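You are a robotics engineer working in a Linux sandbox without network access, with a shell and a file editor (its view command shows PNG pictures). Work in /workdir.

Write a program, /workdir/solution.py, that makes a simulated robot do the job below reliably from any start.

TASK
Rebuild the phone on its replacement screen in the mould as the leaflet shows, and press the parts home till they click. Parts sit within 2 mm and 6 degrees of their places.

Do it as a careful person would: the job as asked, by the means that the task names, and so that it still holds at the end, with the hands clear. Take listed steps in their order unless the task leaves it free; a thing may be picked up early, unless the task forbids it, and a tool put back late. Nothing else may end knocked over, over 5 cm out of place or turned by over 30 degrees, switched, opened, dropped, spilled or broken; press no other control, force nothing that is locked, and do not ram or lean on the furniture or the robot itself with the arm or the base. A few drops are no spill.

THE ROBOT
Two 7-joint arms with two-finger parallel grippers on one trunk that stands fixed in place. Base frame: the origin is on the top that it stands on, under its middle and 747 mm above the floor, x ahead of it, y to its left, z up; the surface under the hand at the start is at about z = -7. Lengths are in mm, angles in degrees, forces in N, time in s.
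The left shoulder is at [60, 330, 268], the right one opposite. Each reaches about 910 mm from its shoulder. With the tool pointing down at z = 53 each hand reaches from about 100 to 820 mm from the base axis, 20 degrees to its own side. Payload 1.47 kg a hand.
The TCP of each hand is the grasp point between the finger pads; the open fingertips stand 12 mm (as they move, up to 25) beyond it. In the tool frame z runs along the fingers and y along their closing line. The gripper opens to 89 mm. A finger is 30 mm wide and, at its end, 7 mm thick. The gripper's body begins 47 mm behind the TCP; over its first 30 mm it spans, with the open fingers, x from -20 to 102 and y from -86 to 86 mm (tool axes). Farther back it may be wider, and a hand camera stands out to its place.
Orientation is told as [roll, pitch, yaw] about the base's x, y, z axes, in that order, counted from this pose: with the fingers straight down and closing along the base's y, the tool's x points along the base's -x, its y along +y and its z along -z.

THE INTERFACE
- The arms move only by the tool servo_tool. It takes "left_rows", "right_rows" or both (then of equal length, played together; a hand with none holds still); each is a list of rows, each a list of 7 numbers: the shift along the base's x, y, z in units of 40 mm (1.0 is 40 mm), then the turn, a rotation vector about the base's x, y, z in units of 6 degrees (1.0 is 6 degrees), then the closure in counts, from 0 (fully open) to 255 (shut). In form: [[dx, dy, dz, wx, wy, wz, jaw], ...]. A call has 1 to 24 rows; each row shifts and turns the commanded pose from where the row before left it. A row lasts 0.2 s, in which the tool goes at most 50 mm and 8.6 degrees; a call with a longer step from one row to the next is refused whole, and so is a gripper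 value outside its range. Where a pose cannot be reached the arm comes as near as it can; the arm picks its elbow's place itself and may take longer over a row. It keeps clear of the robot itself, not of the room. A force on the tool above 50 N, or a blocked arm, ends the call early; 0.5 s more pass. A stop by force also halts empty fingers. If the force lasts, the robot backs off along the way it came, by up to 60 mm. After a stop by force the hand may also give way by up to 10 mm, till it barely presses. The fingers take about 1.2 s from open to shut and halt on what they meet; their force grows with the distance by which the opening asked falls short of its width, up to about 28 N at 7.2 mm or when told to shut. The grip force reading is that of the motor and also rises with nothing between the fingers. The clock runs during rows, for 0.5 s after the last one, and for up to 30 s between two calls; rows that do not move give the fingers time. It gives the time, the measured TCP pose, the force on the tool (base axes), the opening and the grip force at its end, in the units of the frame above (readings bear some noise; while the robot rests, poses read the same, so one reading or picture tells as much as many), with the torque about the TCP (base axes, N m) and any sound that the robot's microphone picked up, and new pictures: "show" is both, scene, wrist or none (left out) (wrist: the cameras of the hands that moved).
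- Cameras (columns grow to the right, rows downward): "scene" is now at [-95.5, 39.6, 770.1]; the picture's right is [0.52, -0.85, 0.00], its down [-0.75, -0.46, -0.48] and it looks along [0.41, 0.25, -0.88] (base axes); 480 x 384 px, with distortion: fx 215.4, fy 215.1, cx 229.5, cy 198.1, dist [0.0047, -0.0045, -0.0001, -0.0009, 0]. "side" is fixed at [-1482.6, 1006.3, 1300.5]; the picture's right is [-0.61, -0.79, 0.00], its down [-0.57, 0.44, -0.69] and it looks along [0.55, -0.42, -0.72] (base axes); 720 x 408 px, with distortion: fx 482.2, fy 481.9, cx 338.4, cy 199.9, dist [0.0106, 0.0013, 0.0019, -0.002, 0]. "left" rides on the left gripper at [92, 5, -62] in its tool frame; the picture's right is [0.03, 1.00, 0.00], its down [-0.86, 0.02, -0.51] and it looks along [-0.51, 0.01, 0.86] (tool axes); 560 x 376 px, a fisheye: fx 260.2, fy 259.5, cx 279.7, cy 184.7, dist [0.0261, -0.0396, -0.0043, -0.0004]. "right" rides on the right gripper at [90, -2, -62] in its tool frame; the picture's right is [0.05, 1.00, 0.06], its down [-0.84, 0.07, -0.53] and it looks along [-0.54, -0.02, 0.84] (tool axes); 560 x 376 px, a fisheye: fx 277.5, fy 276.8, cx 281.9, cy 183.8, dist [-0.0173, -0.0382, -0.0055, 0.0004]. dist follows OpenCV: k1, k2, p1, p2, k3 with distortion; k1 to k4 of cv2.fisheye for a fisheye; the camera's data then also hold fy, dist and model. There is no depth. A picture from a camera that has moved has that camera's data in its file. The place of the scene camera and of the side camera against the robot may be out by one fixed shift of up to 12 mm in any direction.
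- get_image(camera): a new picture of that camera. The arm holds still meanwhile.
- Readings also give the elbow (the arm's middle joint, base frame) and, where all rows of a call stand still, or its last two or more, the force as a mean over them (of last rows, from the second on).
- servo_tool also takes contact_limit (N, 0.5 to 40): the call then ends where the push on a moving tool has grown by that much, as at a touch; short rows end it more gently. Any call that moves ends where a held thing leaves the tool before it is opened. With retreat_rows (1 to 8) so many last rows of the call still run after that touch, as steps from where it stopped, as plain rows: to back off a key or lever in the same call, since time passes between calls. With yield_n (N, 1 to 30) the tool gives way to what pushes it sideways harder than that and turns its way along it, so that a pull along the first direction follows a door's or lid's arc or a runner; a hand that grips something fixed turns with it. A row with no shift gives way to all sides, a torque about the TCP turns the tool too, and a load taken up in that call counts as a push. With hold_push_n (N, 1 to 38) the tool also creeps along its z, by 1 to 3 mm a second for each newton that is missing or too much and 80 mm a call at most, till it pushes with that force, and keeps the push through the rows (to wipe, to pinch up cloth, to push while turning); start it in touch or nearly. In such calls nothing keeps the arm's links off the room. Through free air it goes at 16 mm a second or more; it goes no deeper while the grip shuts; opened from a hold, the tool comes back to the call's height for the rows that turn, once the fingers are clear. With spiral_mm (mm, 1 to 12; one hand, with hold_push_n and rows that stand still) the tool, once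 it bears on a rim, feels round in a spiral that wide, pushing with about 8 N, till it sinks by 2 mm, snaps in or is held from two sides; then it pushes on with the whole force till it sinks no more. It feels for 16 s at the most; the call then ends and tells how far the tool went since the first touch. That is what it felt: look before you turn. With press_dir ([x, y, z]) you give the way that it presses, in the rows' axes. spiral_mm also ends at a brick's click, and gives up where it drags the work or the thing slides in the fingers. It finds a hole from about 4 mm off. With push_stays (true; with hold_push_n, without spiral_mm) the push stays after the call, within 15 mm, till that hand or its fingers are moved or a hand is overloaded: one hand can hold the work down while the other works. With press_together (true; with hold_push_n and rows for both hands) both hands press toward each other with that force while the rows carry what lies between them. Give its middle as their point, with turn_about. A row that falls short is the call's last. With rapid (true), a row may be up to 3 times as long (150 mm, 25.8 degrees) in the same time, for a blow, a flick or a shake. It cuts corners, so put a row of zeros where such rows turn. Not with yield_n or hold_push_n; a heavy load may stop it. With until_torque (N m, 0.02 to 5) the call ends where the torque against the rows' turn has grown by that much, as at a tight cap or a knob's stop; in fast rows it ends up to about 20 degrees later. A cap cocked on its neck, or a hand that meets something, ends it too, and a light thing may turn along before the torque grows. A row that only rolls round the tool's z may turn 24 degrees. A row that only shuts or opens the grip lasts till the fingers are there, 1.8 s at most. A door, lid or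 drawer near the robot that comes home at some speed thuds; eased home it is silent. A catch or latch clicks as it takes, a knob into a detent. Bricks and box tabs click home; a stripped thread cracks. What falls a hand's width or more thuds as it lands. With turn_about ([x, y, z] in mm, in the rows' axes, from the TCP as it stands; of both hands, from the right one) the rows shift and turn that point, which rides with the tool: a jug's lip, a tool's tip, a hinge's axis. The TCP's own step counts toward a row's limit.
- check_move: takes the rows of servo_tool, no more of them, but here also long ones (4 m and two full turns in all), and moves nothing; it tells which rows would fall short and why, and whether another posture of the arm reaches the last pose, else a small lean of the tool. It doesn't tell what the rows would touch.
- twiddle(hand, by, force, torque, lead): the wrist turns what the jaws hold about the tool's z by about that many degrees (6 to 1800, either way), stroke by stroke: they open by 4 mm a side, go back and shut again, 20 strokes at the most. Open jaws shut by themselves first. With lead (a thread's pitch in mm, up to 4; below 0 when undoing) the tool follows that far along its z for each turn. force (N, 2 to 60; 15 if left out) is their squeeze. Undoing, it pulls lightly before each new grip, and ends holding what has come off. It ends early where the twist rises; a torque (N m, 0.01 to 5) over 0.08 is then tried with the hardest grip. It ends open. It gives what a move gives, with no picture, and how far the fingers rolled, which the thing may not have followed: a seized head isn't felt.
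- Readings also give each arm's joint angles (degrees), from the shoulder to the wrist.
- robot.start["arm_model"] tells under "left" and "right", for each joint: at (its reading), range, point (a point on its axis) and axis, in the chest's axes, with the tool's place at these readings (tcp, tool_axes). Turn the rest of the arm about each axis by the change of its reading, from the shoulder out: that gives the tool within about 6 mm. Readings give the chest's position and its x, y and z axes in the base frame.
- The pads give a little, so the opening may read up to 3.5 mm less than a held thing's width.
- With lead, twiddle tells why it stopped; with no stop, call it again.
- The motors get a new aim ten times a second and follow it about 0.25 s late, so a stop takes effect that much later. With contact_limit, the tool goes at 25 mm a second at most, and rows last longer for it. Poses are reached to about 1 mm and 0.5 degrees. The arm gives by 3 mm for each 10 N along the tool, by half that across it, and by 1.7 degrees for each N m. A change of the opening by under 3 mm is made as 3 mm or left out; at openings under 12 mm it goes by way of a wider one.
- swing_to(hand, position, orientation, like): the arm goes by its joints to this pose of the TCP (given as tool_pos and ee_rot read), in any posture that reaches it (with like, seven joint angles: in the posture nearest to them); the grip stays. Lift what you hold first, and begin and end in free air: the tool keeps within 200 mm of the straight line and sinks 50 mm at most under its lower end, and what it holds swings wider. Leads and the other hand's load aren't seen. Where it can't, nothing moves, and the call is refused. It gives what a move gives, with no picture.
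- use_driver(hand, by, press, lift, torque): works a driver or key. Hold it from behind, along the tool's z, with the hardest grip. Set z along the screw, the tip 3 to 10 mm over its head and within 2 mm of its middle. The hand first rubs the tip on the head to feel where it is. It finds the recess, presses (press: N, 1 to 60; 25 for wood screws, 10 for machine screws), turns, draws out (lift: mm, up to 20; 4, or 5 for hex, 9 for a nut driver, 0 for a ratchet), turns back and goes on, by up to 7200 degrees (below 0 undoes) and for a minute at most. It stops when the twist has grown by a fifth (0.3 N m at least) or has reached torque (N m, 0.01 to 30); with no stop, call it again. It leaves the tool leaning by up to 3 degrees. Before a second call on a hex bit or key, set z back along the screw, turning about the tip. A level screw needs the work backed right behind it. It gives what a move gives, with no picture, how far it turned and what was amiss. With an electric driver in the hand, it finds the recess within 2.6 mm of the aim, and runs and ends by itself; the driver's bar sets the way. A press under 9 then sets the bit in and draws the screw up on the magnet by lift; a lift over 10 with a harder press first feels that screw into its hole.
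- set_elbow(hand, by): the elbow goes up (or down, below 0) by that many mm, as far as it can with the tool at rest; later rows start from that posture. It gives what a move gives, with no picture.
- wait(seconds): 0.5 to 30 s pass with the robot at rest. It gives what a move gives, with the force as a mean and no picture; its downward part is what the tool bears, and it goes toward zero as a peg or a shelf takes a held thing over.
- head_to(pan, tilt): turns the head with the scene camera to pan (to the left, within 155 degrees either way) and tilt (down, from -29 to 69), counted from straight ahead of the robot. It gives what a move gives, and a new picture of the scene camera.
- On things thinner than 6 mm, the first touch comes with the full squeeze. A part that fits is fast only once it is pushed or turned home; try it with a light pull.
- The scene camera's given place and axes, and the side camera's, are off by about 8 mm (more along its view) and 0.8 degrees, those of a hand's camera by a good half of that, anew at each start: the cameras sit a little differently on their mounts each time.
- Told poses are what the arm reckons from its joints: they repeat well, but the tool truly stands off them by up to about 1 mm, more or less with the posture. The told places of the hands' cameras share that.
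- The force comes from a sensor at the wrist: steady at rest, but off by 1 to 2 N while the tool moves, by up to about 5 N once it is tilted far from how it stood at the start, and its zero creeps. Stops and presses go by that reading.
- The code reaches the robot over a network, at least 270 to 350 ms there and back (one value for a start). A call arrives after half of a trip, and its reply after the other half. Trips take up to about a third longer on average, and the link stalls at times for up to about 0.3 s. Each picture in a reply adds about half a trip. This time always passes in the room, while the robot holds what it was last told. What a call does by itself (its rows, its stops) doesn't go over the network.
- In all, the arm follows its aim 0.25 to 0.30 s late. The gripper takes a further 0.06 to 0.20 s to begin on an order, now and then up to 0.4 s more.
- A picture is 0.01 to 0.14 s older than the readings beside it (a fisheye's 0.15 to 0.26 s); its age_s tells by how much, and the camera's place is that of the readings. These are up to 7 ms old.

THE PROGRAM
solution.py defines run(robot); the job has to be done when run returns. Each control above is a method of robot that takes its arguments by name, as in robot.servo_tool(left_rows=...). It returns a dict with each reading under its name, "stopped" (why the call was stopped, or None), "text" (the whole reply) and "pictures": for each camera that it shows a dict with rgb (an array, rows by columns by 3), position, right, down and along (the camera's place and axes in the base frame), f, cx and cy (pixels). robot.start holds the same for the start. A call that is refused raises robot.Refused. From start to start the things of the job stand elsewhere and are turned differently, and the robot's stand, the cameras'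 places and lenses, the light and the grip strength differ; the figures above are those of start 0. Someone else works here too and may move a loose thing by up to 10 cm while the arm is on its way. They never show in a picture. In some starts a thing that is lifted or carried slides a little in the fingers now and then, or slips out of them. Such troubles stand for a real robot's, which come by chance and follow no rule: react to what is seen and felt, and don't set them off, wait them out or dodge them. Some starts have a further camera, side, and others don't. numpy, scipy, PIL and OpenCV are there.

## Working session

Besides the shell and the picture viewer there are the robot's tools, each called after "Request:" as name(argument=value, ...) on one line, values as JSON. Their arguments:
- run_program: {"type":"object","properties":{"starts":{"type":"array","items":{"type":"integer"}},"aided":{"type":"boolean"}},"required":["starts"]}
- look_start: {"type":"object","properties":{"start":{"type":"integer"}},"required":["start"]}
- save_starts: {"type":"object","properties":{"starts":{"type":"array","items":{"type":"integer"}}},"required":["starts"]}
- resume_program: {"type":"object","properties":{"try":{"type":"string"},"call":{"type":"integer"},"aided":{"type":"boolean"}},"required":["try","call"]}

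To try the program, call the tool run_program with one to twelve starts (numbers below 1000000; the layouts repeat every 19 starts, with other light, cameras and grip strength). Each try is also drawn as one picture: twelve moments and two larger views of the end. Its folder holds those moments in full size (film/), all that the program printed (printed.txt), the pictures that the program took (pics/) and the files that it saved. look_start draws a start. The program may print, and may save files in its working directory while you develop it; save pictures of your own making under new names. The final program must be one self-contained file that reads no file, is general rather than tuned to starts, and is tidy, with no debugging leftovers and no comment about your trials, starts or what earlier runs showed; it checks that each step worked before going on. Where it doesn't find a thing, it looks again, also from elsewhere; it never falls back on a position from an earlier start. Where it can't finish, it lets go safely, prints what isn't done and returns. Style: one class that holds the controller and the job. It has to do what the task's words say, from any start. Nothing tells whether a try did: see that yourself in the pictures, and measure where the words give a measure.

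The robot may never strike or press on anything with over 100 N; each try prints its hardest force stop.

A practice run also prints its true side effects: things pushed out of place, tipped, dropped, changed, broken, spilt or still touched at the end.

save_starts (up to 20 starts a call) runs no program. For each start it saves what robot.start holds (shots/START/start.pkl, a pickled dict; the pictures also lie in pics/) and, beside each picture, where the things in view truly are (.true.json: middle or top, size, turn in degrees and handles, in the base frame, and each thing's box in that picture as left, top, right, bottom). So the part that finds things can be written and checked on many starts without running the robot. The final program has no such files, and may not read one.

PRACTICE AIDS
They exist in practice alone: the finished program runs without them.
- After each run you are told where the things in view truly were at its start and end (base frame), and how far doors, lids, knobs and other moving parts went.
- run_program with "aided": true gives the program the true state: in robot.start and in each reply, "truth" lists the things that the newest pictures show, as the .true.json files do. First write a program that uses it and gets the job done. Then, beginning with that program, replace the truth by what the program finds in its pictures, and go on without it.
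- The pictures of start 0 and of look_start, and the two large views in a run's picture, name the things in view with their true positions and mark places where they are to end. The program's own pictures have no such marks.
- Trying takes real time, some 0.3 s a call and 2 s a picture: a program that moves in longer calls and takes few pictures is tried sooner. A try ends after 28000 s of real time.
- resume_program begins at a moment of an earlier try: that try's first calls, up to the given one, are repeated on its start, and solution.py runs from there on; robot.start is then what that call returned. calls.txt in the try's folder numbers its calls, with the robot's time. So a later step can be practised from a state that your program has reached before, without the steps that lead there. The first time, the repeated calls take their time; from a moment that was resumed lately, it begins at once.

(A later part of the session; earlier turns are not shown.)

```bash
cd /workdir && cat src/p4_motion.py src/p5_find.py
```

```text
    # ---- Arms ----

    def tool(self, hand):
        """The measured pose of a TCP; its axes are those of the base when the fingers point down at yaw 0."""
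        axes = Rotation.from_euler("xyz", self.reading[hand + "_ee_rot"], degrees=True).as_matrix()
        return pose_at(self.reading[hand + "_tool_pos"], axes=axes)

    def opening(self, hand):
        return float(self.reading[hand + "_gripper_width"])

    def force(self, hand):
        return np.array(self.reading[hand + "_force"], float)

    def joints(self, hand):
        return np.array(self.reading[hand + "_joint angles"], float)

    def shoulder(self, hand):
        return np.array(self.robot.start["arm_model"][hand]["point"][0][:2], float)

    def polar(self, hand, position):
        """The distance and the bearing of a place from a shoulder."""
        x, y = np.asarray(position)[:2] - self.shoulder(hand)
        return float(np.hypot(x, y)), float(np.degrees(np.arctan2(y, x)))

    def around(self, hand, distance, bearing, z):
        return np.r_[self.shoulder(hand) + distance * turn([0, 0, bearing])[:2, 0], z]

    def wrist_for(self, hand, pose):
        """The angle of the last joint that a pose takes with the elbow up, counted like a yaw."""
        return wrap(yaw_of(pose) - self.polar(hand, pose[:3, 3])[1] + 180)

    def wrist_now(self, hand):
        joint = SIDE[hand] * self.joints(hand)[6]
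        return joint + wrap(self.wrist_for(hand, self.aim[hand]) - joint)

    def note(self, reply):
        """Keeps the readings of a reply, and whether a clip was heard."""
        self.reading = reply
        self.clicked |= any(sound in str(reply.get("heard")) for sound in ("snap", "click"))
        for line in reply["text"].split("\n"):  # DEV
            if not line.startswith(("left_", "right_", "chest", "head", "clock", "stops so far")) and "joints allow" not in line and "as much as was asked" not in line:  # DEV
                print("     |", reply["clock"], line.replace("the force on the tool changed by as much as was asked; the commanded pose now lies on the row's line, as far along as the tool got", "touch")[:260])  # DEV
        return reply

    def rows_to(self, hand, poses):
        rows, last = [], self.aim[hand]
        for pose in poses:
            spin = Rotation.from_matrix(pose[:3, :3] @ last[:3, :3].T).as_rotvec(degrees=True)
            rows.append([float(v) for v in np.r_[(pose[:3, 3] - last[:3, 3]) / 40, spin / 6]] + [self.jaw[hand]])
            last = pose
        return rows

    def play(self, hand, poses, show=None, **options):
        """Takes a hand through poses, one a row. Tells whether it got to the last."""
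        for first in range(0, len(poses), 24):
            chunk = poses[first:first + 24]
            if show and first + 24 >= len(poses):
                options["show"] = show
            reply = self.note(self.robot.servo_tool(**{hand + "_rows": self.rows_to(hand, chunk)}, **options))
            self.aim[hand] = chunk[-1].copy()
            short = "out of reach" in reply["text"] and np.abs(between(chunk[-1], self.tool(hand))).max() > 1.5
            if reply["stopped"] or short:
                self.aim[hand] = self.tool(hand)
                return False
        return True

    @staticmethod
    def line(start, end, stride):
        """Poses that lead straight from one pose to another."""
        twist = between(start, end)
        count = int(max(np.linalg.norm(twist[:3]) / stride, np.linalg.norm(twist[3:]) / min(8.0, stride))) + 1
        return [moved(start, twist * k / count) for k in range(1, count + 1)]

    def wrist_room(self, hand, wrist, margin=0.0):
        """The nearest place to a given one where a wrist has room beside both arms' bases."""
        for arm, nearest in ((OTHER[hand], NEAREST_OTHER), (hand, NEAREST)):
            distance, bearing = self.polar(arm, wrist)
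            wrist = self.around(arm, max(distance, nearest + margin), bearing, wrist[2])
        return wrist

    def leaned_in_reach(self, hand, pose):
        """A pose leaned about its fingertips away from an arm's base, as far as the wrist needs there."""
        pivot = carry(pose, (0, 0, -22))
        for _ in range(3):
            wrist = carry(pose, (0, 0, WRIST_HEIGHT))
            axis = np.cross(unit(wrist - pivot), unit(self.wrist_room(hand, wrist, 1.0) - pivot))
            pose = pose_at(pivot, axes=turn(np.degrees(axis))) @ pose_at(-pivot) @ pose
        return pose

    def crossing(self, hand, start, end, wrist, stride):
        """Poses from one pose to another that keep off the arms' bases and the stop of the last joint."""
        bearings = [self.polar(hand, pose[:3, 3])[1] for pose in (start, end)]
        yaws = yaw_of(start) + np.array([0, bearings[1] - bearings[0] + self.wrist_for(hand, end) - wrist])
        track = np.linspace(*[np.r_[carry(pose, (0, 0, WRIST_HEIGHT))[:2], pose[2, 3], yaw,
                                    between(pose_at(pose[:3, 3], yaw), pose)[3:]]
                              for pose, yaw in zip((start, end), yaws)], 101)
        track[:, :3] = [self.wrist_room(hand, place) for place in track[:, :3]]
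        steps = np.diff(track, axis=0)
        effort = np.r_[0, np.cumsum(np.maximum(np.linalg.norm(steps[:, :3], axis=1) / stride
                                               + np.linalg.norm(steps[:, 4:], axis=1) * 4 / stride,
                                               np.linalg.norm(steps[:, 3:], axis=1) / 7.5) + 1e-9)]
        marks = np.linspace(0, effort[-1], int(effort[-1]) + 2)[1:-1]
        poses = []
        for row in np.array([np.interp(marks, effort, column) for column in track.T]).T:
            axes = turn([0, 0, row[3]]) @ turn(row[4:])
            poses.append(pose_at(row[:3] - WRIST_HEIGHT * axes[:, 2] * (1, 1, 0), axes=axes))
        return poses + self.line(poses[-1] if poses else start, end, 1.05 * stride)

    def route(self, hand, goal, height, start=None, stride=40.0):
        """Poses that lead up to a height if need be, across and down to a goal."""
        wrist = self.wrist_now(hand) if start is None else self.wrist_for(hand, start)
        start = self.aim[hand] if start is None else start
        above_start, above_goal = start.copy(), goal.copy()
        above_start[2, 3], above_goal[2, 3] = max(start[2, 3], height), max(goal[2, 3], height)
        poses = self.line(start, above_start, 20.0) if start[2, 3] < height else []
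        poses += self.crossing(hand, above_start, above_goal, wrist, stride)
        return poses + ([above_goal] + self.line(above_goal, goal, 15.0) if goal[2, 3] < height else [])

    def swing(self, hand, pose):
        """Takes an arm by its joints to a pose, with the elbow up."""
        bearing = self.polar(hand, pose[:3, 3])[1]
        like = [-SIDE[hand] * bearing, -15, 0, 140, 0, 55, SIDE[hand] * self.wrist_for(hand, pose)]
        try:
            self.note(self.robot.swing_to(hand=hand, position=[float(v) for v in pose[:3, 3]],
                                          orientation=[0.0, 0.0, yaw_of(pose)], like=[float(v) for v in like]))
        except self.robot.Refused as refusal:
            print("swing refused", refusal)  # DEV
            return False
        self.aim[hand] = self.tool(hand) if self.reading["stopped"] else pose.copy()
        return not self.reading["stopped"]

    def jaws(self, hand, opening):
        jaw = int(round(255 * (1 - opening / FULL_OPENING)))
        if jaw != self.jaw[hand]:
            self.jaw[hand] = jaw
            self.play(hand, [self.aim[hand]] * 2)

    def feel(self, hand, goal, stride=1.0):
        """Moves a hand slowly toward a pose. Tells whether it touched something on the way."""
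        self.play(hand, self.line(self.aim[hand], goal, stride) + [goal] * 2, contact_limit=2.0)
        if not self.reading["stopped"] and np.abs(between(goal, self.tool(hand))).max() > 2.5:
            self.aim[hand] = self.tool(hand)
            raise RuntimeError(f"the {hand} hand does not get to its place")
        return bool(self.reading["stopped"])

    def travel(self, hand, goal, show=None):
        """Takes an empty hand over the work to a pose and lets it come to rest. Tells whether it got there."""
        pad = self.mould[hand][2, 3]
        height = pad + (150 if self.aim[hand][2, 3] > pad + 250 else 47)
        arrived = self.play(hand, self.route(hand, goal, height) + [goal] * (4 if show else 2), show)
        if self.reading["stopped"]:
            raise RuntimeError(f"the {hand} hand was stopped: {self.reading['stopped']}")
        self.drift.append((hand[0], *(self.tool(hand) - self.aim[hand])[:3, 3].round(1).tolist()))  # DEV
        self.trim(hand)
        return arrived

    def trim(self, hand):
        """Draws the reckoned aim toward the pose of a hand at rest in free air, as sums of rows drift."""
        self.aim[hand] = moved(self.aim[hand], between(self.aim[hand], self.tool(hand)) / 2)

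    def shot(self, hand):
        return self.make_shot(hand, self.reading["pictures"][hand], self.tool(hand), self.opening(hand))

    def look(self, hand, goal):
        """A picture from a pose, or from as near to it as the arm gets."""
        if not self.travel(hand, goal, show="wrist"):
            self.play(hand, [self.aim[hand]] * 4, show="wrist")
        return self.shot(hand)

    def on_table(self, points):
        """Places in the mould's axes: x runs along the table, and y back toward the leaflet and the wall."""
        return carry(np.linalg.inv(self.mould[self.working]), points)

    def strain(self, hand, pose):
        """How awkward a pose is for an arm; infinite where it is out of reach."""
        reach, room = (self.polar(arm, carry(pose, (0, 0, WRIST_HEIGHT)))[0] for arm in (hand, OTHER[hand]))
        wrist = abs(self.wrist_for(hand, pose))
        if not NEAREST < reach < FARTHEST or room < NEAREST_OTHER or wrist > 165:
            return np.inf
        body = carry(pose, [(-120, 0, 60), (-60, 0, 60), (0, 25, 30), (0, -25, 30)])
        gap = min(self.polar(arm, point)[0] for arm in HANDS for point in body[1:])
        excess = np.array([tilt_of(pose), reach - 670, 120 - gap, wrist - 120, self.on_table(body[0])[1] - 130])
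        return float(np.maximum(excess, 0) @ (0.12, 0.08, 0.2, 0.04, 0.02))

    def parking(self, hand, places):
        """The cost and the bearing of the best way to keep an arm clear of the other one's work at some places."""
        work = np.concatenate([np.linspace(self.shoulder(OTHER[hand]), place[:2], 8) for place in places])
        now = self.polar(hand, self.aim[hand][:3, 3])[1]
        options = []
        for bearing in SIDE[hand] * np.arange(-60, 111, 10):
            gaps = np.array([np.linalg.norm(work - self.around(hand, distance, bearing, 0)[:2], axis=1).min()
                             for distance in (300, -85)])
            x, y, _ = self.on_table([self.around(hand, 300, angle, 0) for angle in np.linspace(now, bearing, 10)]).T
            excess = np.r_[(300, 220) - gaps, y.max() - max(200, y[0] + 1), abs(x[-1]) - 520, abs(bearing - now)]
            options.append((np.maximum(excess, 0) @ (1 / 15, 1 / 30, 1 / 3, 1 / 100, 1 / 1000), bearing))
        return min(options)

    def park(self, hand, bearing=None):
        """Lifts a hand high over the work, draws it in with its elbow up, and feels its way round to a bearing."""
        now = SIDE[hand] * max(SIDE[hand] * self.polar(hand, self.aim[hand][:3, 3])[1], -60)
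        wrist = float(np.clip(self.wrist_now(hand), -80, 80))
        low, high, aside = (pose_at(self.around(hand, 300, angle, z), angle + 180 + wrist)
                            for angle, z in ((now, 370), (now, 470), (now if bearing is None else bearing, 470)))
        if self.aim[hand][2, 3] < 350:
            self.play(hand, self.route(hand, low, min(self.aim[hand][2, 3] + 40, 370)))
        if np.abs(between(self.aim[hand], high)).max() > 5:
            self.play(hand, self.route(hand, high, 0) + [high] * 2)
        if abs(self.joints(hand)[2]) > 35:
            self.swing(hand, high)
        if np.abs(between(self.aim[hand], aside)).max() > 5:
            self.play(hand, self.route(hand, aside, 0), contact_limit=15.0)
            if self.reading["stopped"]:
                self.play(hand, self.route(hand, high, 0, stride=10.0)[:4])

    def make_room(self, hand, places):
        """Parks the other arm away from where a hand is going to work."""
        self.working = hand
        self.park(OTHER[hand], self.parking(OTHER[hand], places)[1])
        if abs(self.joints(hand)[2]) > 55:
            self.park(hand)

    # ---- Finding things ----

    def record(self, tag, name, shots, **more):  # DEV
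        import pickle  # DEV
        hand = shots[0].camera  # DEV
        self.records.append(dict(tag=tag, name=name, hand=hand, mount=self.mount[hand].copy(), scale=self.scale, gain=self.gain[hand].copy(), clock=self.reading["clock"], mould=self.mould.get(hand), phone=self.phone.copy(), seated=list(self.seated), truth=self.reading.get("truth"),  # DEV
                                 shots=[dict(lens={k: v for k, v in s.lens.items() if k != "rgb"}, tool=s.tool, opening=s.opening, total=int(s.lens["rgb"].sum())) for s in shots], **more))  # DEV
        pickle.dump(self.records, open("records.pkl", "wb"))  # DEV

    def view(self, hand, target, wrist, height=55.0, offset=35.0):
        """A picture of a place from a height, with the camera on the side that an angle of the wrist gives."""
        yaw = self.polar(hand, target)[1] + 180 + wrist
        position = target + turn([0, 0, yaw]) @ (offset, 0, height)
        position[2] = max(position[2], self.mould[hand][2, 3] + 48)
        for arm, nearest, farthest in ((OTHER[hand], NEAREST_OTHER + 45, np.inf), (hand, NEAREST + 5, FARTHEST - 35)):
            distance, bearing = self.polar(arm, position)
            position = self.around(arm, np.clip(distance, nearest, farthest), bearing, position[2])
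        return self.look(hand, pose_at(position, yaw))

    def two_views(self, hand, target):
        side = 1 if self.wrist_now(hand) > 0 else -1
        return [self.view(hand, target, side * wrist) for wrist in (80, -80)]

    def nearer_hand(self, place):
        return min(HANDS, key=lambda hand: self.polar(hand, place)[0])

    def find_mould(self):
        """Finds the mould roughly with the head camera, turning the head and the arms aside if need be."""
        picture = self.robot.start["pictures"]["scene"]
        for pan, bearing in ((0, 10), (35, -20), (-35, 40), (0, 60), (None, None)):
            shot = self.make_shot("scene", picture)
            for peak in self.search(shot, "mould", np.array([280, 0, 15.0]), 520, 6):
                match = self.fit([shot], self.model("mould"), peak.pose, (20, 20, 0.01, 0.01, 0.01, 10), (1, 1))
                print("scene", match.pose[:3, 3].round(), round(yaw_of(match.pose)), round(match.likeness, 2))  # DEV
                if match.likeness > VERY_LIKE:
                    self.mould = {hand: match.pose.copy() for hand in HANDS}
                    return
            if pan is not None:
                for hand in HANDS:
                    self.park(hand, SIDE[hand] * bearing)
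                picture = self.note(self.robot.head_to(pan=pan, tilt=62))["pictures"]["scene"]
        raise RuntimeError("the mould was not found")

    def calibrate(self, hand):
        """Measures the mould, its size and the place of a hand's camera together, from all round and by touch."""
        model, centre = self.model("mould"), self.mould[hand][:3, 3].copy()
        self.make_room(hand, [centre])
        self.jaws(hand, FULL_OPENING)
        side = 1 if self.wrist_now(hand) > 0 else -1
        shots = [self.view(hand, centre, side * wrist, height, offset) for wrist, height, offset in
                 ((135, 110, 10), (85, 60, 30), (30, 130, 20), (-30, 60, 10), (-85, 100, 35), (-135, 60, 10))]
        self.mount[hand] = np.eye(4)
        matches = [(shot, self.fit([shot], model, peak.pose, (10, 10, 10, 0.01, 0.01, 8), (6, 3)))
                   for shot in shots for peak in self.search(shot, "mould", centre, 60, 1)]
        print("cal", hand, [round(m.likeness, 2) for _, m in matches], end=" ")  # DEV
        sightings = [(shot.told[:3, :3], match.pose) for shot, match in matches if match.likeness > LIKE]
        if len(sightings) < 2:
            raise RuntimeError(f"the {hand} hand does not see the mould")
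        table = np.vstack([np.c_[np.eye(3), -axes] for axes, _ in sightings] + [0.1 * np.eye(3, 6, 3)])
        places = np.concatenate([pose[:3, 3] for _, pose in sightings] + [np.zeros(3)])
        centre, shift = np.linalg.lstsq(table, places, rcond=None)[0].reshape(2, 3)
        self.mount[hand] = pose_at(shift)
        match = SimpleNamespace(pose=pose_at(centre, yaw_of(sum(pose for _, pose in sightings))))
        for levels in ((6, 4, 2), (1,)):
            match = self.fit(shots, model, match.pose, (12, 12, 12, 0.01, 0.01, 5), levels, calibrate=True, resize=True)
            for shot in shots:
                shot.clear = self.clear_pixels(shot)
        if match.likeness < LIKE:
            raise RuntimeError(f"the {hand} hand does not see the mould")
        self.mould[hand] = match.pose
        self.gain[hand] *= match.gain
        error = self.pad_height(hand) - match.pose[2, 3]
        self.mould[hand] = raised(match.pose, error)
        self.mount[hand][:3, 3] += shots[0].told[2, :3] * error
        print(self.mould[hand][:3, 3].round(2), round(yaw_of(match.pose), 2), between(np.eye(4), self.mount[hand]).round(2), round(self.scale, 4), round(match.likeness, 2))  # DEV
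        self.record("cal", "mould", shots, pose=self.mould[hand])  # DEV

    def pad_height(self, hand):
        """Feels how high the mould's pad is, or its plate where the pad is too near an arm's base."""
        spots = [(self.leaned_in_reach(hand, self.mould[hand] @ pose_at((0, y * self.scale, 50), yaw)), level)
                 for y, level in ((0, 0.0), (40, PLATE), (-40, PLATE)) for yaw in (0, 180)]
        above, level = min(spots, key=lambda spot: self.strain(hand, spot[0]) - spot[1] / 20)
        self.jaws(hand, 0)
        self.travel(hand, above)
        above = self.aim[hand]
        if not self.feel(hand, raised(above, level - 42), 2.0):
            raise RuntimeError(f"the {hand} hand does not feel the mould")
        self.play(hand, [raised(self.tool(hand), 4)] * 3)
        self.feel(hand, raised(self.aim[hand], -9), 0.7)
        height = self.fingertips(self.tool(hand), 0)[:, 2].min() - level * self.scale
        self.travel(hand, above)
        return height

    def survey(self, names, spots):
        """Looks down from over some spots on the table, notes where parts seem to lie, and gives their scores."""
        best = {}
        for x, y in spots:
            centre = carry(self.mould[self.working], (x, y, PEDESTAL))
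            hand = self.nearer_hand(centre)
            self.make_room(hand, [centre])
            self.jaws(hand, FULL_OPENING)
            wrist = 0 if self.polar(hand, centre)[0] < 250 else self.wrist_now(hand).clip(-80, 80)
            shot = self.view(hand, centre, wrist, 170, -10)
            self.record("survey", None, [shot], centre=centre)  # DEV
            for name in names:
                for peak in self.search(shot, name, centre, 170) if best.get(name, 0) < 0.88 else ():
                    score = peak.score - self.doubt(name, peak.pose)
                    if score > best.get(name, 0.4):
                        best[name], self.places[name] = score, peak.pose
        if names: print("survey", {n: (round(best[n], 2), *self.places[n][:2, 3].round().astype(int).tolist(), round(yaw_of(self.places[n]))) for n in best})  # DEV
        return best

    def doubt(self, name, pose):
        """What speaks against a part at a place: that it was looked for there in vain."""
        return 0.15 * sum(np.linalg.norm(place[:2] - pose[:2, 3]) < 20 for place in self.misses[name])

    def backdrop(self, hand, pose):
        """What lies under a part that is at the mould."""
        if np.linalg.norm(pose[:3, 3] - self.mould[hand][:3, 3]) < 150:
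            return self.model("mould", *self.seated), self.mould[hand] @ self.phone
        return None

    def seat(self, hand, name):
        return self.mould[hand] @ self.phone @ pose_at(np.multiply(SEATS[name], self.scale))

    def measure_phone(self, hand, shots):
        """Measures the mould anew, and where the phone lies in its play."""
        built = self.model("mould", *self.seated)
        whole = self.fit(shots, built, self.mould[hand], (1, 1, 0.2, 0.01, 0.01, 0.5), (3, 2))
        if whole.likeness < LIKE:
            print("   mould unlike", round(whole.likeness, 2))  # DEV
            return
        self.mould[hand] = whole.pose
        if "frame" in self.seated:
            phone = self.fit(shots, self.model(*self.seated), whole.pose @ self.phone, (0.7, 0.7, 0.01, 0.01, 0.01, 0.7),
                             (2, 1), (self.model("mould"), whole.pose))
            self.phone = np.linalg.inv(whole.pose) @ phone.pose

    def settle_fit(self, shots, name, guess, spread, backdrop, tilt=(12, 12)):
        """Fits a part at the slope of a guess, or at another slope where that matches clearly better."""
        model = self.model(name)
        levels = (3, 2, 1) if np.ptp(model.corners[:, :2], axis=0).min() > 15 else (2, 1)
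        level = self.fit(shots, model, guess, (*spread[:3], 0.01, 0.01, spread[3]), levels, backdrop)
        sloping = self.fit(shots, model, guess, (*spread[:3], *tilt, spread[3]), (2, 1), backdrop, start=level.pose)
        return sloping if sloping.likeness > level.likeness + 0.03 else level

    def pick_out(self, shots, name, guess, backdrop):
        """The best match of a part anywhere near a guess in two pictures, at any height."""
        model, matches = self.model(name), []
        pad = self.mould[shots[0].camera][2, 3]
        for shot, other in (shots, shots[::-1]):
            eye = self.eye(shot)[:3, 3]
            for peak in self.search(shot, name, guess[:3, 3], 110, 2):
                ray = peak.pose[:3, 3] - eye
                poses = [pose_at(eye + ray * (pad + z - eye[2]) / ray[2], yaw_of(peak.pose))
                         for z in np.arange(MAT, HOVER, 3.0)]
                pose = max(poses, key=lambda pose: self.compare(other, model, pose, 3).likeness)
                matches.append(self.settle_fit(shots, name, pose, (4, 4, 4, 12), backdrop))
        return matches

    def locate(self, hand, name):
        """Measures a part from close by. Tells whether it is about where it was thought to be."""
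        guess = pose_at(self.places[name][:3, 3], yaw_of(self.places[name]))
        self.make_room(hand, [guess[:3, 3], self.mould[hand][:3, 3]])
        shots = self.two_views(hand, guess[:3, 3])
        if self.backdrop(hand, guess):
            self.measure_phone(hand, [self.without(shot, name, guess) for shot in shots])
        backdrop = self.backdrop(hand, guess)
        body = self.model(name).boxes[0].mean(0) * (1, 1, 0) * self.scale
        matches = [self.settle_fit(shots, name, guess @ pose_at(body, yaw) @ pose_at(-body), (4, 4, 4, 15), backdrop)
                   for yaw in (0, SYMMETRY.get(name, 360) / 2)]
        if max(match.likeness for match in matches) < VERY_LIKE:
            matches += self.pick_out(shots, name, guess, backdrop)
        best = max(matches, key=lambda match: match.likeness * match.visible)
        print(" locate", name, hand, [round(m.likeness, 2) for m in matches], "off guess", between(guess, best.pose).round(1), "z", round(best.pose[2, 3] - self.mould[hand][2, 3], 2))  # DEV
        self.record("locate", name, shots, guess=guess, pose=best.pose, likeness=best.likeness)  # DEV
        if best.likeness * best.visible < LIKE:
            self.look_round(name, self.places.pop(name)[:3, 3])
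            return False
        self.places[name] = best.pose
        return np.linalg.norm(best.pose[:2, 3] - guess[:2, 3]) < 25

    def look_round(self, name, last=None):
        """Looks for a lost part round its last place, then all over the mat."""
        if last is not None:
            self.misses[name].append(last)
            x, y, _ = self.on_table(last)
            if self.survey([name], [(x + step, min(y, 60)) for step in (-40, 40)]).get(name, 0) > VERY_LIKE:
                return
        if not self.survey([name], [(x, y) for x in range(-450, 451, 150) for y in (-90, 60)]):
            raise RuntimeError(f"the {name} was not found")
```

```bash
cd /workdir && cat src/p6_job.py; cat lg.sh ed.py build.sh fin.py
```

```text
    # ---- Planning a grip ----

    def fingertips(self, tool, opening, slack=0.0):
        """Points on the ends of both fingers, and within some slack round them."""
        reach, z = FINGER_WIDTH / 2 + slack / 4, -self.tip_length(opening)
        tip = lattice((-reach, opening / 2 + 0.3, z), (reach, opening / 2 + FINGER_END + slack, z), (21, 9, 1))
        return carry(tool, np.r_[tip, tip * (1, -1, 1)])

    def overlap(self, points, model, pose):
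        """How far some points would have to rise to be clear of a thing."""
        local = carry(np.linalg.inv(pose), points)[:, None] / self.scale
        low, high = model.boxes[:, 0], model.boxes[:, 1]
        over = ((local[..., :2] > low[:, :2]) & (local[..., :2] < high[:, :2])).all(-1)
        return float(np.max((high[:, 2] - local[..., 2]) * over, initial=0.0)) * self.scale

    def release_pose(self, hand, name, grip, width):
        """The lowest pose that holds a part over its seat and touches nothing, and the part's fall from there.

        Where the hand has to lean, the part's low edge is set over its place and the rest falls flat.
        """
        seat, corners = self.seat(hand, name), self.model(name).corners * self.scale
        tool = self.leaned_in_reach(hand, seat @ grip)
        gaps = carry(tool @ np.linalg.inv(grip), corners) - carry(seat, corners)
        gaps = gaps[corners[:, 2] == 0]
        tool[:3, 3] -= gaps[gaps[:, 2].argmin()]
        lift = self.overlap(self.fingertips(tool, width, 2.5), *self.backdrop(hand, seat))
        return raised(tool, lift), lift + np.ptp(gaps[:, 2]) / 2

    def grip_pose(self, name, grip, flip, pitch, roll):
        """The tool's pose in a part's axes for one of its grips, leaned so that both pads still hold it."""
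        yaw, x, y, width, depth = grip
        tips = pose_at((x * self.scale, y * self.scale, -depth), yaw + flip)
        if pitch:
            way = np.sign(pitch)
            span = way * carry(np.linalg.inv(tips), self.model(name).corners * self.scale)[:, 0]
            sink = min(np.ptp(span), 12) / 2 * np.tan(np.radians(abs(pitch)))
            corner = (way * min(span.max() + 1, FINGER_WIDTH / 2), 0, -sink)
            tips = tips @ pose_at(corner, axes=turn([0, pitch, 0])) @ pose_at((-way * FINGER_WIDTH / 2, 0, 0))
        sink = width / 2 * np.tan(np.radians(abs(roll)))
        return moved(tips, (0, 0, -sink, roll, 0, 0)) @ pose_at((0, 0, self.tip_length(width * self.scale)))

    def ways(self, hand, name):
        """The ways in which a hand can take a part to its seat, the best first."""
        place, seat = self.places[name], self.seat(hand, name)
        size = np.ptp(self.model(name).corners, axis=0)
        fallen = abs(place[2, 3] - self.mould[hand][2, 3] - PEDESTAL) > 4.5
        parking = self.parking(OTHER[hand], [place[:3, 3], seat[:3, 3]])[0]
        leans = sorted(((pitch, roll) for pitch in range(-24, 25, 3) for roll in range(-9, 10, 3)),
                       key=lambda lean: abs(lean[0]) + 2 * abs(lean[1]))
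        found = []
        for (rank, grip), flip in product(enumerate(GRIPS[name]), (0, 180)):
            width, least = grip[3] * self.scale, np.inf
            flimsy = fallen and size[2] < 2.5 and grip[3] > size[:2].min() + 1
            for pitch, roll in leans:
                effort = abs(pitch) / 12 + abs(roll) * (0.1 + width / 200)
                if effort + np.hypot(pitch, roll) / 5 > least + 1:
                    continue
                hold, put = self.grip_pose(name, grip, flip, pitch, roll), None
                for spin in range(0, 360, max(SYMMETRY.get(name, 360), 30)):
                    take = place @ pose_at((0, 0, 0), spin) @ hold
                    if self.strain(hand, take) == np.inf:
                        continue
                    if put is None:
                        put, fall = self.release_pose(hand, name, hold, width)
                    key = (name, hand, rank, flip, spin)
                    cost = (effort + fall / 2 + self.strain(hand, take) + self.strain(hand, put)
                            + 3 * self.crowding(hand, name, take, width) + 2 * self.tried.count(key))
                    least = min(least, cost)
                    found.append(SimpleNamespace(cost=cost + rank + 6 * flimsy + parking, key=key, grip=hold,
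                                                 note=(rank, flip, spin, pitch, roll, round(float(fall), 1), round(self.crowding(hand, name, take, width), 1), round(tilt_of(put))),  # DEV
                                                 take=take, put=put, width=width))
        return sorted((way for way in found if way.cost < np.inf), key=lambda way: way.cost)

    def crowding(self, hand, name, take, width):
        """How far the open fingers would be held up at a part by its neighbours and by what it stands on."""
        tips, place = self.fingertips(take, width, 6.0), self.places[name]
        things = [(self.model(other), pose) for other, pose in self.places.items()
                  if other != name and np.linalg.norm(pose[:3, 3] - place[:3, 3]) < 130]
        things += [self.backdrop(hand, place)] if self.backdrop(hand, place) else []
        overlaps = [self.overlap(tips, *thing) for thing in things] + [place[2, 3] - 7 - tips[:, 2].min()]
        return float(np.clip(overlaps, 0, 4).sum())

    def over(self, hand, tool, opening, height, load=((0, 0, 0),)):
        """A pose shifted up or down till the fingertips, and the corners of a load, are a height over the pad."""
        points = np.r_[self.fingertips(tool, opening), carry(tool, load)]
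        return raised(tool, self.mould[hand][2, 3] + height - points[:, 2].min())

    def choose_way(self, hand, name):
        """The best way to take a part that the arm says it can go."""
        for way in self.ways(hand, name)[:16]:
            start, end = (self.over(hand, pose, way.width, CARRY) for pose in (way.take, way.put))
            there, back = self.route(hand, start, 0), self.route(hand, end, 0, start)
            poses = there[::len(there) // 8 + 1] + [start, way.take, start] + back[::len(back) // 10 + 1] + [end, way.put]
            reply = self.robot.check_move(**{hand + "_rows": self.rows_to(hand, poses)})
            if "would fall short" not in reply["text"]:
                print("  way", hand, way.note, round(way.cost, 1), "r", round(self.polar(hand, way.take[:3, 3])[0]), round(self.polar(hand, way.put[:3, 3])[0]))  # DEV
                return way
            print("  no way", way.note, len(poses), reply["text"][:200])  # DEV
            self.tried.append(way.key)
        raise RuntimeError(f"the {hand} hand cannot take the {name} to its seat")

    # ---- Handling a part ----

    def offset(self, hand, name):
        """How a part lies against its seat: a shift and a rotation vector in the seat's axes."""
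        step = np.linalg.inv(self.seat(hand, name)) @ self.places[name]
        yaw = yaw_of(step)
        return between(np.eye(4), step @ pose_at((0, 0, 0), wrap(yaw, SYMMETRY.get(name, 360)) - yaw))

    def at_seat(self, hand, name):
        offset = self.offset(hand, name)
        return np.hypot(*offset[:2]) < 4 and abs(offset[5]) < 15 and np.hypot(*offset[3:5]) < 25

    def pick(self, hand, name, way):
        """Takes a part up, and gives the tool's pose in the part's axes."""
        place = way.take @ np.linalg.inv(way.grip)
        opening = max(way.width + 8, 15.0)
        self.jaws(hand, opening)
        above = self.over(hand, way.take, opening, HOVER if place[2, 3] < self.mould[hand][2, 3] else CARRY + 5)
        shot = self.look(hand, above)
        match = self.fit([shot], self.model(name), place, (0.5, 0.5, 0.01, 0.01, 0.01, 0.5), (2, 1),
                         self.backdrop(hand, place))
        print("  last look", round(match.likeness, 2), round(match.visible, 2), between(place, match.pose).round(2)[[0, 1, 5]], end=" ")  # DEV
        self.record("pre", name, [shot], guess=place, pose=match.pose, likeness=match.likeness)  # DEV
        if match.likeness < 0.4 or np.abs(between(place, match.pose)).max() > 2.5:
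            raise RuntimeError(f"the {name} has been moved")
        self.tried.append(way.key)
        touched = self.feel(hand, raised(way.take, 7), 3.0) or self.feel(hand, way.take)
        short = self.tool(hand)[2, 3] - way.take[2, 3]
        if touched and short > 8:
            raise RuntimeError(f"something is in the way of the {name}")
        if touched:
            self.play(hand, [self.pushed(hand, self.tool(hand), 1.5)] * 2)
        self.jaws(hand, 0)
        self.play(hand, [self.aim[hand]] * 2)
        grip = np.linalg.inv(place) @ self.tool(hand)
        print("grip", touched, between(way.take, self.tool(hand)).round(2)[:3], round(way.width, 1), self.opening(hand), self.force(hand))  # DEV
        if not -4 < self.opening(hand) - way.width < 2.5:
            raise RuntimeError(f"the fingers missed the {name}")
        slip = between(way.grip, grip)
        return moved(way.grip, slip * (1, 0, 1, 0, 1, 0))

    def bring(self, hand, name, grip, width):
        """Carries a part low over the work till it hangs over its seat, and takes a picture of it there."""
        put = self.release_pose(hand, name, grip, width)[0]
        load = carry(np.linalg.inv(grip), self.model(name).corners * self.scale)
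        start, end, hover = (self.over(hand, pose, width, height, load)
                             for pose, height in ((self.aim[hand], CARRY), (put, CARRY), (put, HOVER)))
        poses = self.line(self.aim[hand], start, 6.0) + [start]
        poses += self.crossing(hand, start, end, self.wrist_now(hand), 25.0) + [end] + self.line(end, hover, 4.0)
        arrived = self.play(hand, poses + [hover] * 4, show="wrist")
        self.places[name] = self.tool(hand) @ np.linalg.inv(grip)
        if not arrived or self.opening(hand) < width - 4:
            self.places[name][2, 3] = self.mould[hand][2, 3] + PEDESTAL
            raise RuntimeError(f"the {name} did not get to the mould")
        self.trim(hand)
        return self.shot(hand)

    def lay_in(self, hand, name, shot, width):
        """Measures a held part and its seat in one picture, lowers the part and lets go of it."""
        guess = self.places[name]
        self.measure_phone(hand, [self.without(shot, name, guess)])
        along = np.abs(guess[:3, :3].T @ shot.tool[:3, :3])
        match = self.settle_fit([shot], name, guess, (*(along @ (2.0, 0.3, 0.3)), 0.7), self.backdrop(hand, guess),
                                tilt=(along @ (1.0, 6.0, 0.0))[:2])
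        slid = np.abs(between(guess, match.pose)[:3]).max() > 0.9
        part = match.pose if match.likeness > (0.4 if slid else LIKE) else guess
        print("  held", round(match.likeness, 2), round(match.visible, 2), between(guess, match.pose).round(2), "phone", between(np.eye(4), self.phone).round(2)[[0, 1, 5]], end=" ")  # DEV
        self.record("held", name, [shot], guess=guess, pose=match.pose, likeness=match.likeness)  # DEV
        grip = np.linalg.inv(part) @ shot.tool
        put, fall = self.release_pose(hand, name, grip, width)
        goal = raised(put, 0.5)
        aim = goal.copy()
        for _ in range(5):
            touched = self.feel(hand, raised(aim, max(3.0, self.aim[hand][2, 3] - aim[2, 3])), 3.0) or self.feel(hand, aim, 1.5)
            error = self.tool(hand)[:2, 3] - goal[:2, 3]
            if touched or np.linalg.norm(error) < 0.3:
                break
            aim[:2, 3] -= error / 2
        print("put", _, touched, (self.tool(hand) - goal)[:3, 3].round(2), "fall", round(fall, 1))  # DEV
        self.let_go(hand)
        self.places[name] = raised(self.seat(hand, name), 1.0)

    def let_go(self, hand):
        """Opens the fingers just enough to free what they hold, and lifts them clear."""
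        self.jaws(hand, max(self.opening(hand) + 7, 14.0))
        self.lift_clear(hand)

    def lift_clear(self, hand):
        above = self.over(hand, self.aim[hand], self.opening(hand), CARRY + 5)
        if above[2, 3] > self.aim[hand][2, 3]:
            self.play(hand, self.line(self.aim[hand], above, 6.0))

    def pushed(self, hand, pose, depth):
        """A pose aimed into the work, and a little toward the shoulder, as a loaded arm creeps outward."""
        inward = unit(self.shoulder(hand) - pose[:2, 3])
        return pose_at(np.r_[0.3 * inward, -1] * depth) @ pose

    def press_pose(self, hand, name):
        """The pose in which the shut fingers rest on the top of a seated part and on nothing else, and its cost."""
        yaw, x, y = PRESSES.get(name, (0, 0, 0))
        seat, model, options = self.seat(hand, name), self.model(name), []
        top = carry(seat, np.r_[model.boxes[0].mean(0)[:2], model.corners[:, 2].max()] * self.scale)
        for quarter in range(4):
            pose = seat @ pose_at((x * self.scale, y * self.scale, 30), yaw + 90 * quarter)
            pose = self.leaned_in_reach(hand, pose)
            tips = self.fingertips(pose, 0)
            lowest = tips[tips[:, 2] < tips[:, 2].min() + 0.3].mean(0)
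            pose[:3, 3] += (top - lowest) * ((1, 1, 1) if tilt_of(pose) > 1.5 else (0, 0, 1))
            rubbing = self.overlap(self.fingertips(pose, 0, 0.5), *self.backdrop(hand, seat))
            options.append((pose, self.strain(hand, pose) + 3 * rubbing + quarter % 2))
        return min(options, key=lambda option: option[1])

    def touch_top(self, hand, name, spot):
        """Sets the shut fingers on a part, and gives the force that they read in free air."""
        self.jaws(hand, 0)
        self.travel(hand, self.over(hand, spot, 0, HOVER + 4))
        rest = self.force(hand)
        if not self.feel(hand, raised(spot, -4)):
            raise RuntimeError(f"the fingers do not feel the {name}")
        print("  touch", round(self.tool(hand)[2, 3] - spot[2, 3], 2), end=" ")  # DEV
        return rest

    def nudge(self, hand, name):
        """Slides a part that lies a little off into its seat, with the fingers resting on its top."""
        seat, spot, offset = self.seat(hand, name), self.press_pose(hand, name)[0], self.offset(hand, name)
        self.touch_top(hand, name, seat @ pose_at((*offset[:2], 0), offset[5]) @ np.linalg.inv(seat) @ spot)
        start = self.pushed(hand, self.tool(hand), 1.5)
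        end = self.pushed(hand, raised(spot, self.tool(hand)[2, 3] - spot[2, 3]), 2.0)
        self.play(hand, [start] * 2 + self.line(start, end, 1.0) + [end] * 2)
        print("nudged", between(spot, self.tool(hand)).round(2), self.force(hand))  # DEV
        self.lift_clear(hand)
        self.places[name] = raised(seat, 1.0)

    def press(self, hand, name, limit):
        """Presses a part straight down, harder step by step, till it clicks or the force is at a limit."""
        spot = self.press_pose(hand, name)[0]
        rest = self.touch_top(hand, name, spot)
        touch = self.tool(hand)
        for _ in range(16):
            push = self.force(hand) - rest
            if self.clicked or push[2] > limit:
                break
            step = float(np.clip((limit + 2 - push[2]) / 2.6, 1.0, 2.0))
            if not self.play(hand, [pose_at((*0.15 * push[:2], 0)) @ self.pushed(hand, self.aim[hand], step)] * 2):
                break
        print("pressed", (self.force(hand) - rest).round(), (self.tool(hand) - spot)[:3, 3].round(2), self.clicked)  # DEV
        self.play(hand, self.line(self.aim[hand], raised(touch, 2), 3.0))
        self.lift_clear(hand)

    def recover(self, hand):
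        """Sets down whatever a hand still holds, and lifts the hand clear."""
        if self.jaw[hand] == 255 and self.opening(hand) > 3:
            if self.force(hand)[2] < 4:
                self.feel(hand, self.over(hand, self.aim[hand], self.opening(hand), MAT), 2.0)
            self.let_go(hand)
        self.lift_clear(hand)

    # ---- The job ----

    def hand_for(self, name):
        """The hand that is best placed for the next thing to do with a part."""
        def cost(hand):
            if self.at_seat(self.working, name):
                effort = self.press_pose(hand, name)[1]
            else:
                effort = min((way.cost for way in self.ways(hand, name)), default=np.inf)
            return effort + 1.5 * (hand != self.working), self.polar(hand, self.places[name][:3, 3])[0]
        return min(HANDS, key=cost)

    def advance(self, name, pressed):
        """Looks at a part and does the next thing that it needs. Gives the name of that step."""
        if name not in self.places:
            self.look_round(name)
        hand = self.hand_for(name)
        if not self.locate(hand, name):
            return "looked"
        if not self.at_seat(hand, name):
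            self.clicked = False
            way = self.choose_way(hand, name)
            grip = self.pick(hand, name, way)
            self.lay_in(hand, name, self.bring(hand, name, grip, way.width), way.width)
            return "laid in"
        offset = self.offset(hand, name)
        print("  offset", offset.round(2), "phone", between(np.eye(4), self.phone).round(2)[[0, 1, 5]])  # DEV
        shift = np.hypot(*offset[:2]) + abs(np.radians(offset[5])) * np.abs(self.model(name).corners).max() / 2
        home = shift < 1.5 and offset[2] < 1.0 and np.hypot(*offset[3:5]) < 5
        if home and (self.clicked or (pressed and name in UNCLIPPED)):
            return "home"
        if shift > (0.6 if pressed else 1.1) and not self.clicked:
            self.nudge(hand, name)
            return "nudged"
        self.press(hand, name, LIGHT_PRESS if name in UNCLIPPED else FULL_PRESS)
        return "pressed"

    def install(self, name):
        """Works on one part till it is seen to sit in its place."""
        step, self.clicked = None, False
        print("==", name, self.reading["clock"])  # DEV
        for _ in range(9):
            try:
                step = self.advance(name, step == "pressed")
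            except RuntimeError as setback:
                print(f"Trying again: {setback}.")
                self.recover(self.working)
                step = None
            if step == "home":
                self.seated.append(name)
                del self.places[name]
                return
        self.seated.append(name); self.places.pop(name, None); print("!!!!! NOT SEATED", name); return  # DEV
        raise RuntimeError(f"the {name} would not go home")

    def build(self):
        try:
            for hand in HANDS:
                self.park(hand)
            self.find_mould()
            for hand in sorted(HANDS, key=lambda hand: abs(self.polar(hand, self.mould[hand][:3, 3])[0] - 450)):
                self.calibrate(hand)
                if np.allclose(self.mount[OTHER[hand]], np.eye(4)):
                    self.mould[OTHER[hand]] = self.mould[hand].copy()
            self.survey(ORDER, [(x, 0) for x in (-370, -200, 200, 370)])
            for name in ORDER:
                self.install(name)
        except (RuntimeError, self.robot.Refused) as setback:
            print(f"Stopped: {setback}. Not done: {', '.join(name for name in ORDER if name not in self.seated)}.")
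            if self.mould:
                self.recover(self.working)
        self.park(self.working)
        print("END", self.reading["clock"], len(self.seated))  # DEV


def run(robot):
    np.set_printoptions(suppress=True, linewidth=200, legacy="1.25")  # DEV
    import builtins; log = open("log.txt", "w", buffering=1)  # DEV
    def tee(*a, **k): builtins.print(*a, **k, file=log); str(a[0]).startswith(("Trying", "Stopped", "!!!", "END")) and builtins.print(*a)  # DEV
    globals()["print"] = tee  # DEV
    PhoneBuilder(robot).build()
#!/bin/bash
# lg.sh RUN [from-part] [to-part]
f=$(ls -d /workdir/runs/$1)/log.txt
sed -E 's/ +\| [0-9.]+ (stopped: )?touch.*//; s/ +\| [0-9.]+ / |/; s/  +/ /g; s/\[ /[/g; s/ \]/]/g; s/off guess //; s/(^| |\[|-)0\./\1./g' $f | grep -v '^\s*$' | awk -v a="== $2" -v b="== $3" 'BEGIN{p=(a=="== ")} b!="== "&&index($0,b)==1{p=0} a!="== "&&index($0,a)==1{p=1} p' | cut -c1-${W:-200}
import glob
def _f(p): return glob.glob(f'/workdir/src/{p}_*.py')[0]
def sub(p,a,b,new):
    p=_f(p); s=open(p).read(); i=s.index(a); j=s.index(b,i) if b else len(s); open(p,'w').write(s[:i]+new+s[j:])
def rep(p,a,b):
    p=_f(p); s=open(p).read(); assert a in s,a; open(p,'w').write(s.replace(a,b))
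#!/bin/bash
# build.sh [experiment.py]  -> solution.py
cd /workdir; if [ -n "$1" ]; then cat src/p*.py x0.py $1 > solution.py; else cat src/p*.py > solution.py; fi; python3 -m py_compile solution.py
# last true pose of each part against its seat (frame truth as origin)
from dev import *
for pat in sys.argv[1:]:
  for d in sorted(glob.glob(f'/workdir/runs/{pat}*')):
    R=pickle.load(open(d+'/records.pkl','rb')); T={}
    for r in R:
        for t in r['truth'] or []: T[t['name']]=t
    M=R[-1]['mould']; k=R[-1]['scale']; f=T.get('middle frame'); o=[]
    if not f: continue
    for n,tn in NAMES.items():
        if tn in T:
            t=T[tn]; p=S.carry(np.linalg.inv(M),t['centre'])-np.array(S.SEATS[n])*k; y=S.wrap(t['yaw']-f['yaw'],S.SYMMETRY.get(n,360))
            o.append('%s%s(%.0f,%.0f,%.0f,%.0f%s)'%('!' if np.hypot(*p[:2])>2.5 or abs(y)>5 or t['tilt']>3 else '',n[:4],p[0],p[1],t['foot_top_z'][0]-M[2,3]-S.SEATS[n][2]*k,y,',t%d'%t['tilt'] if t['tilt'] else ''))
    print(d.split('/')[-1],' '.join(o).replace('-0','0'))
```

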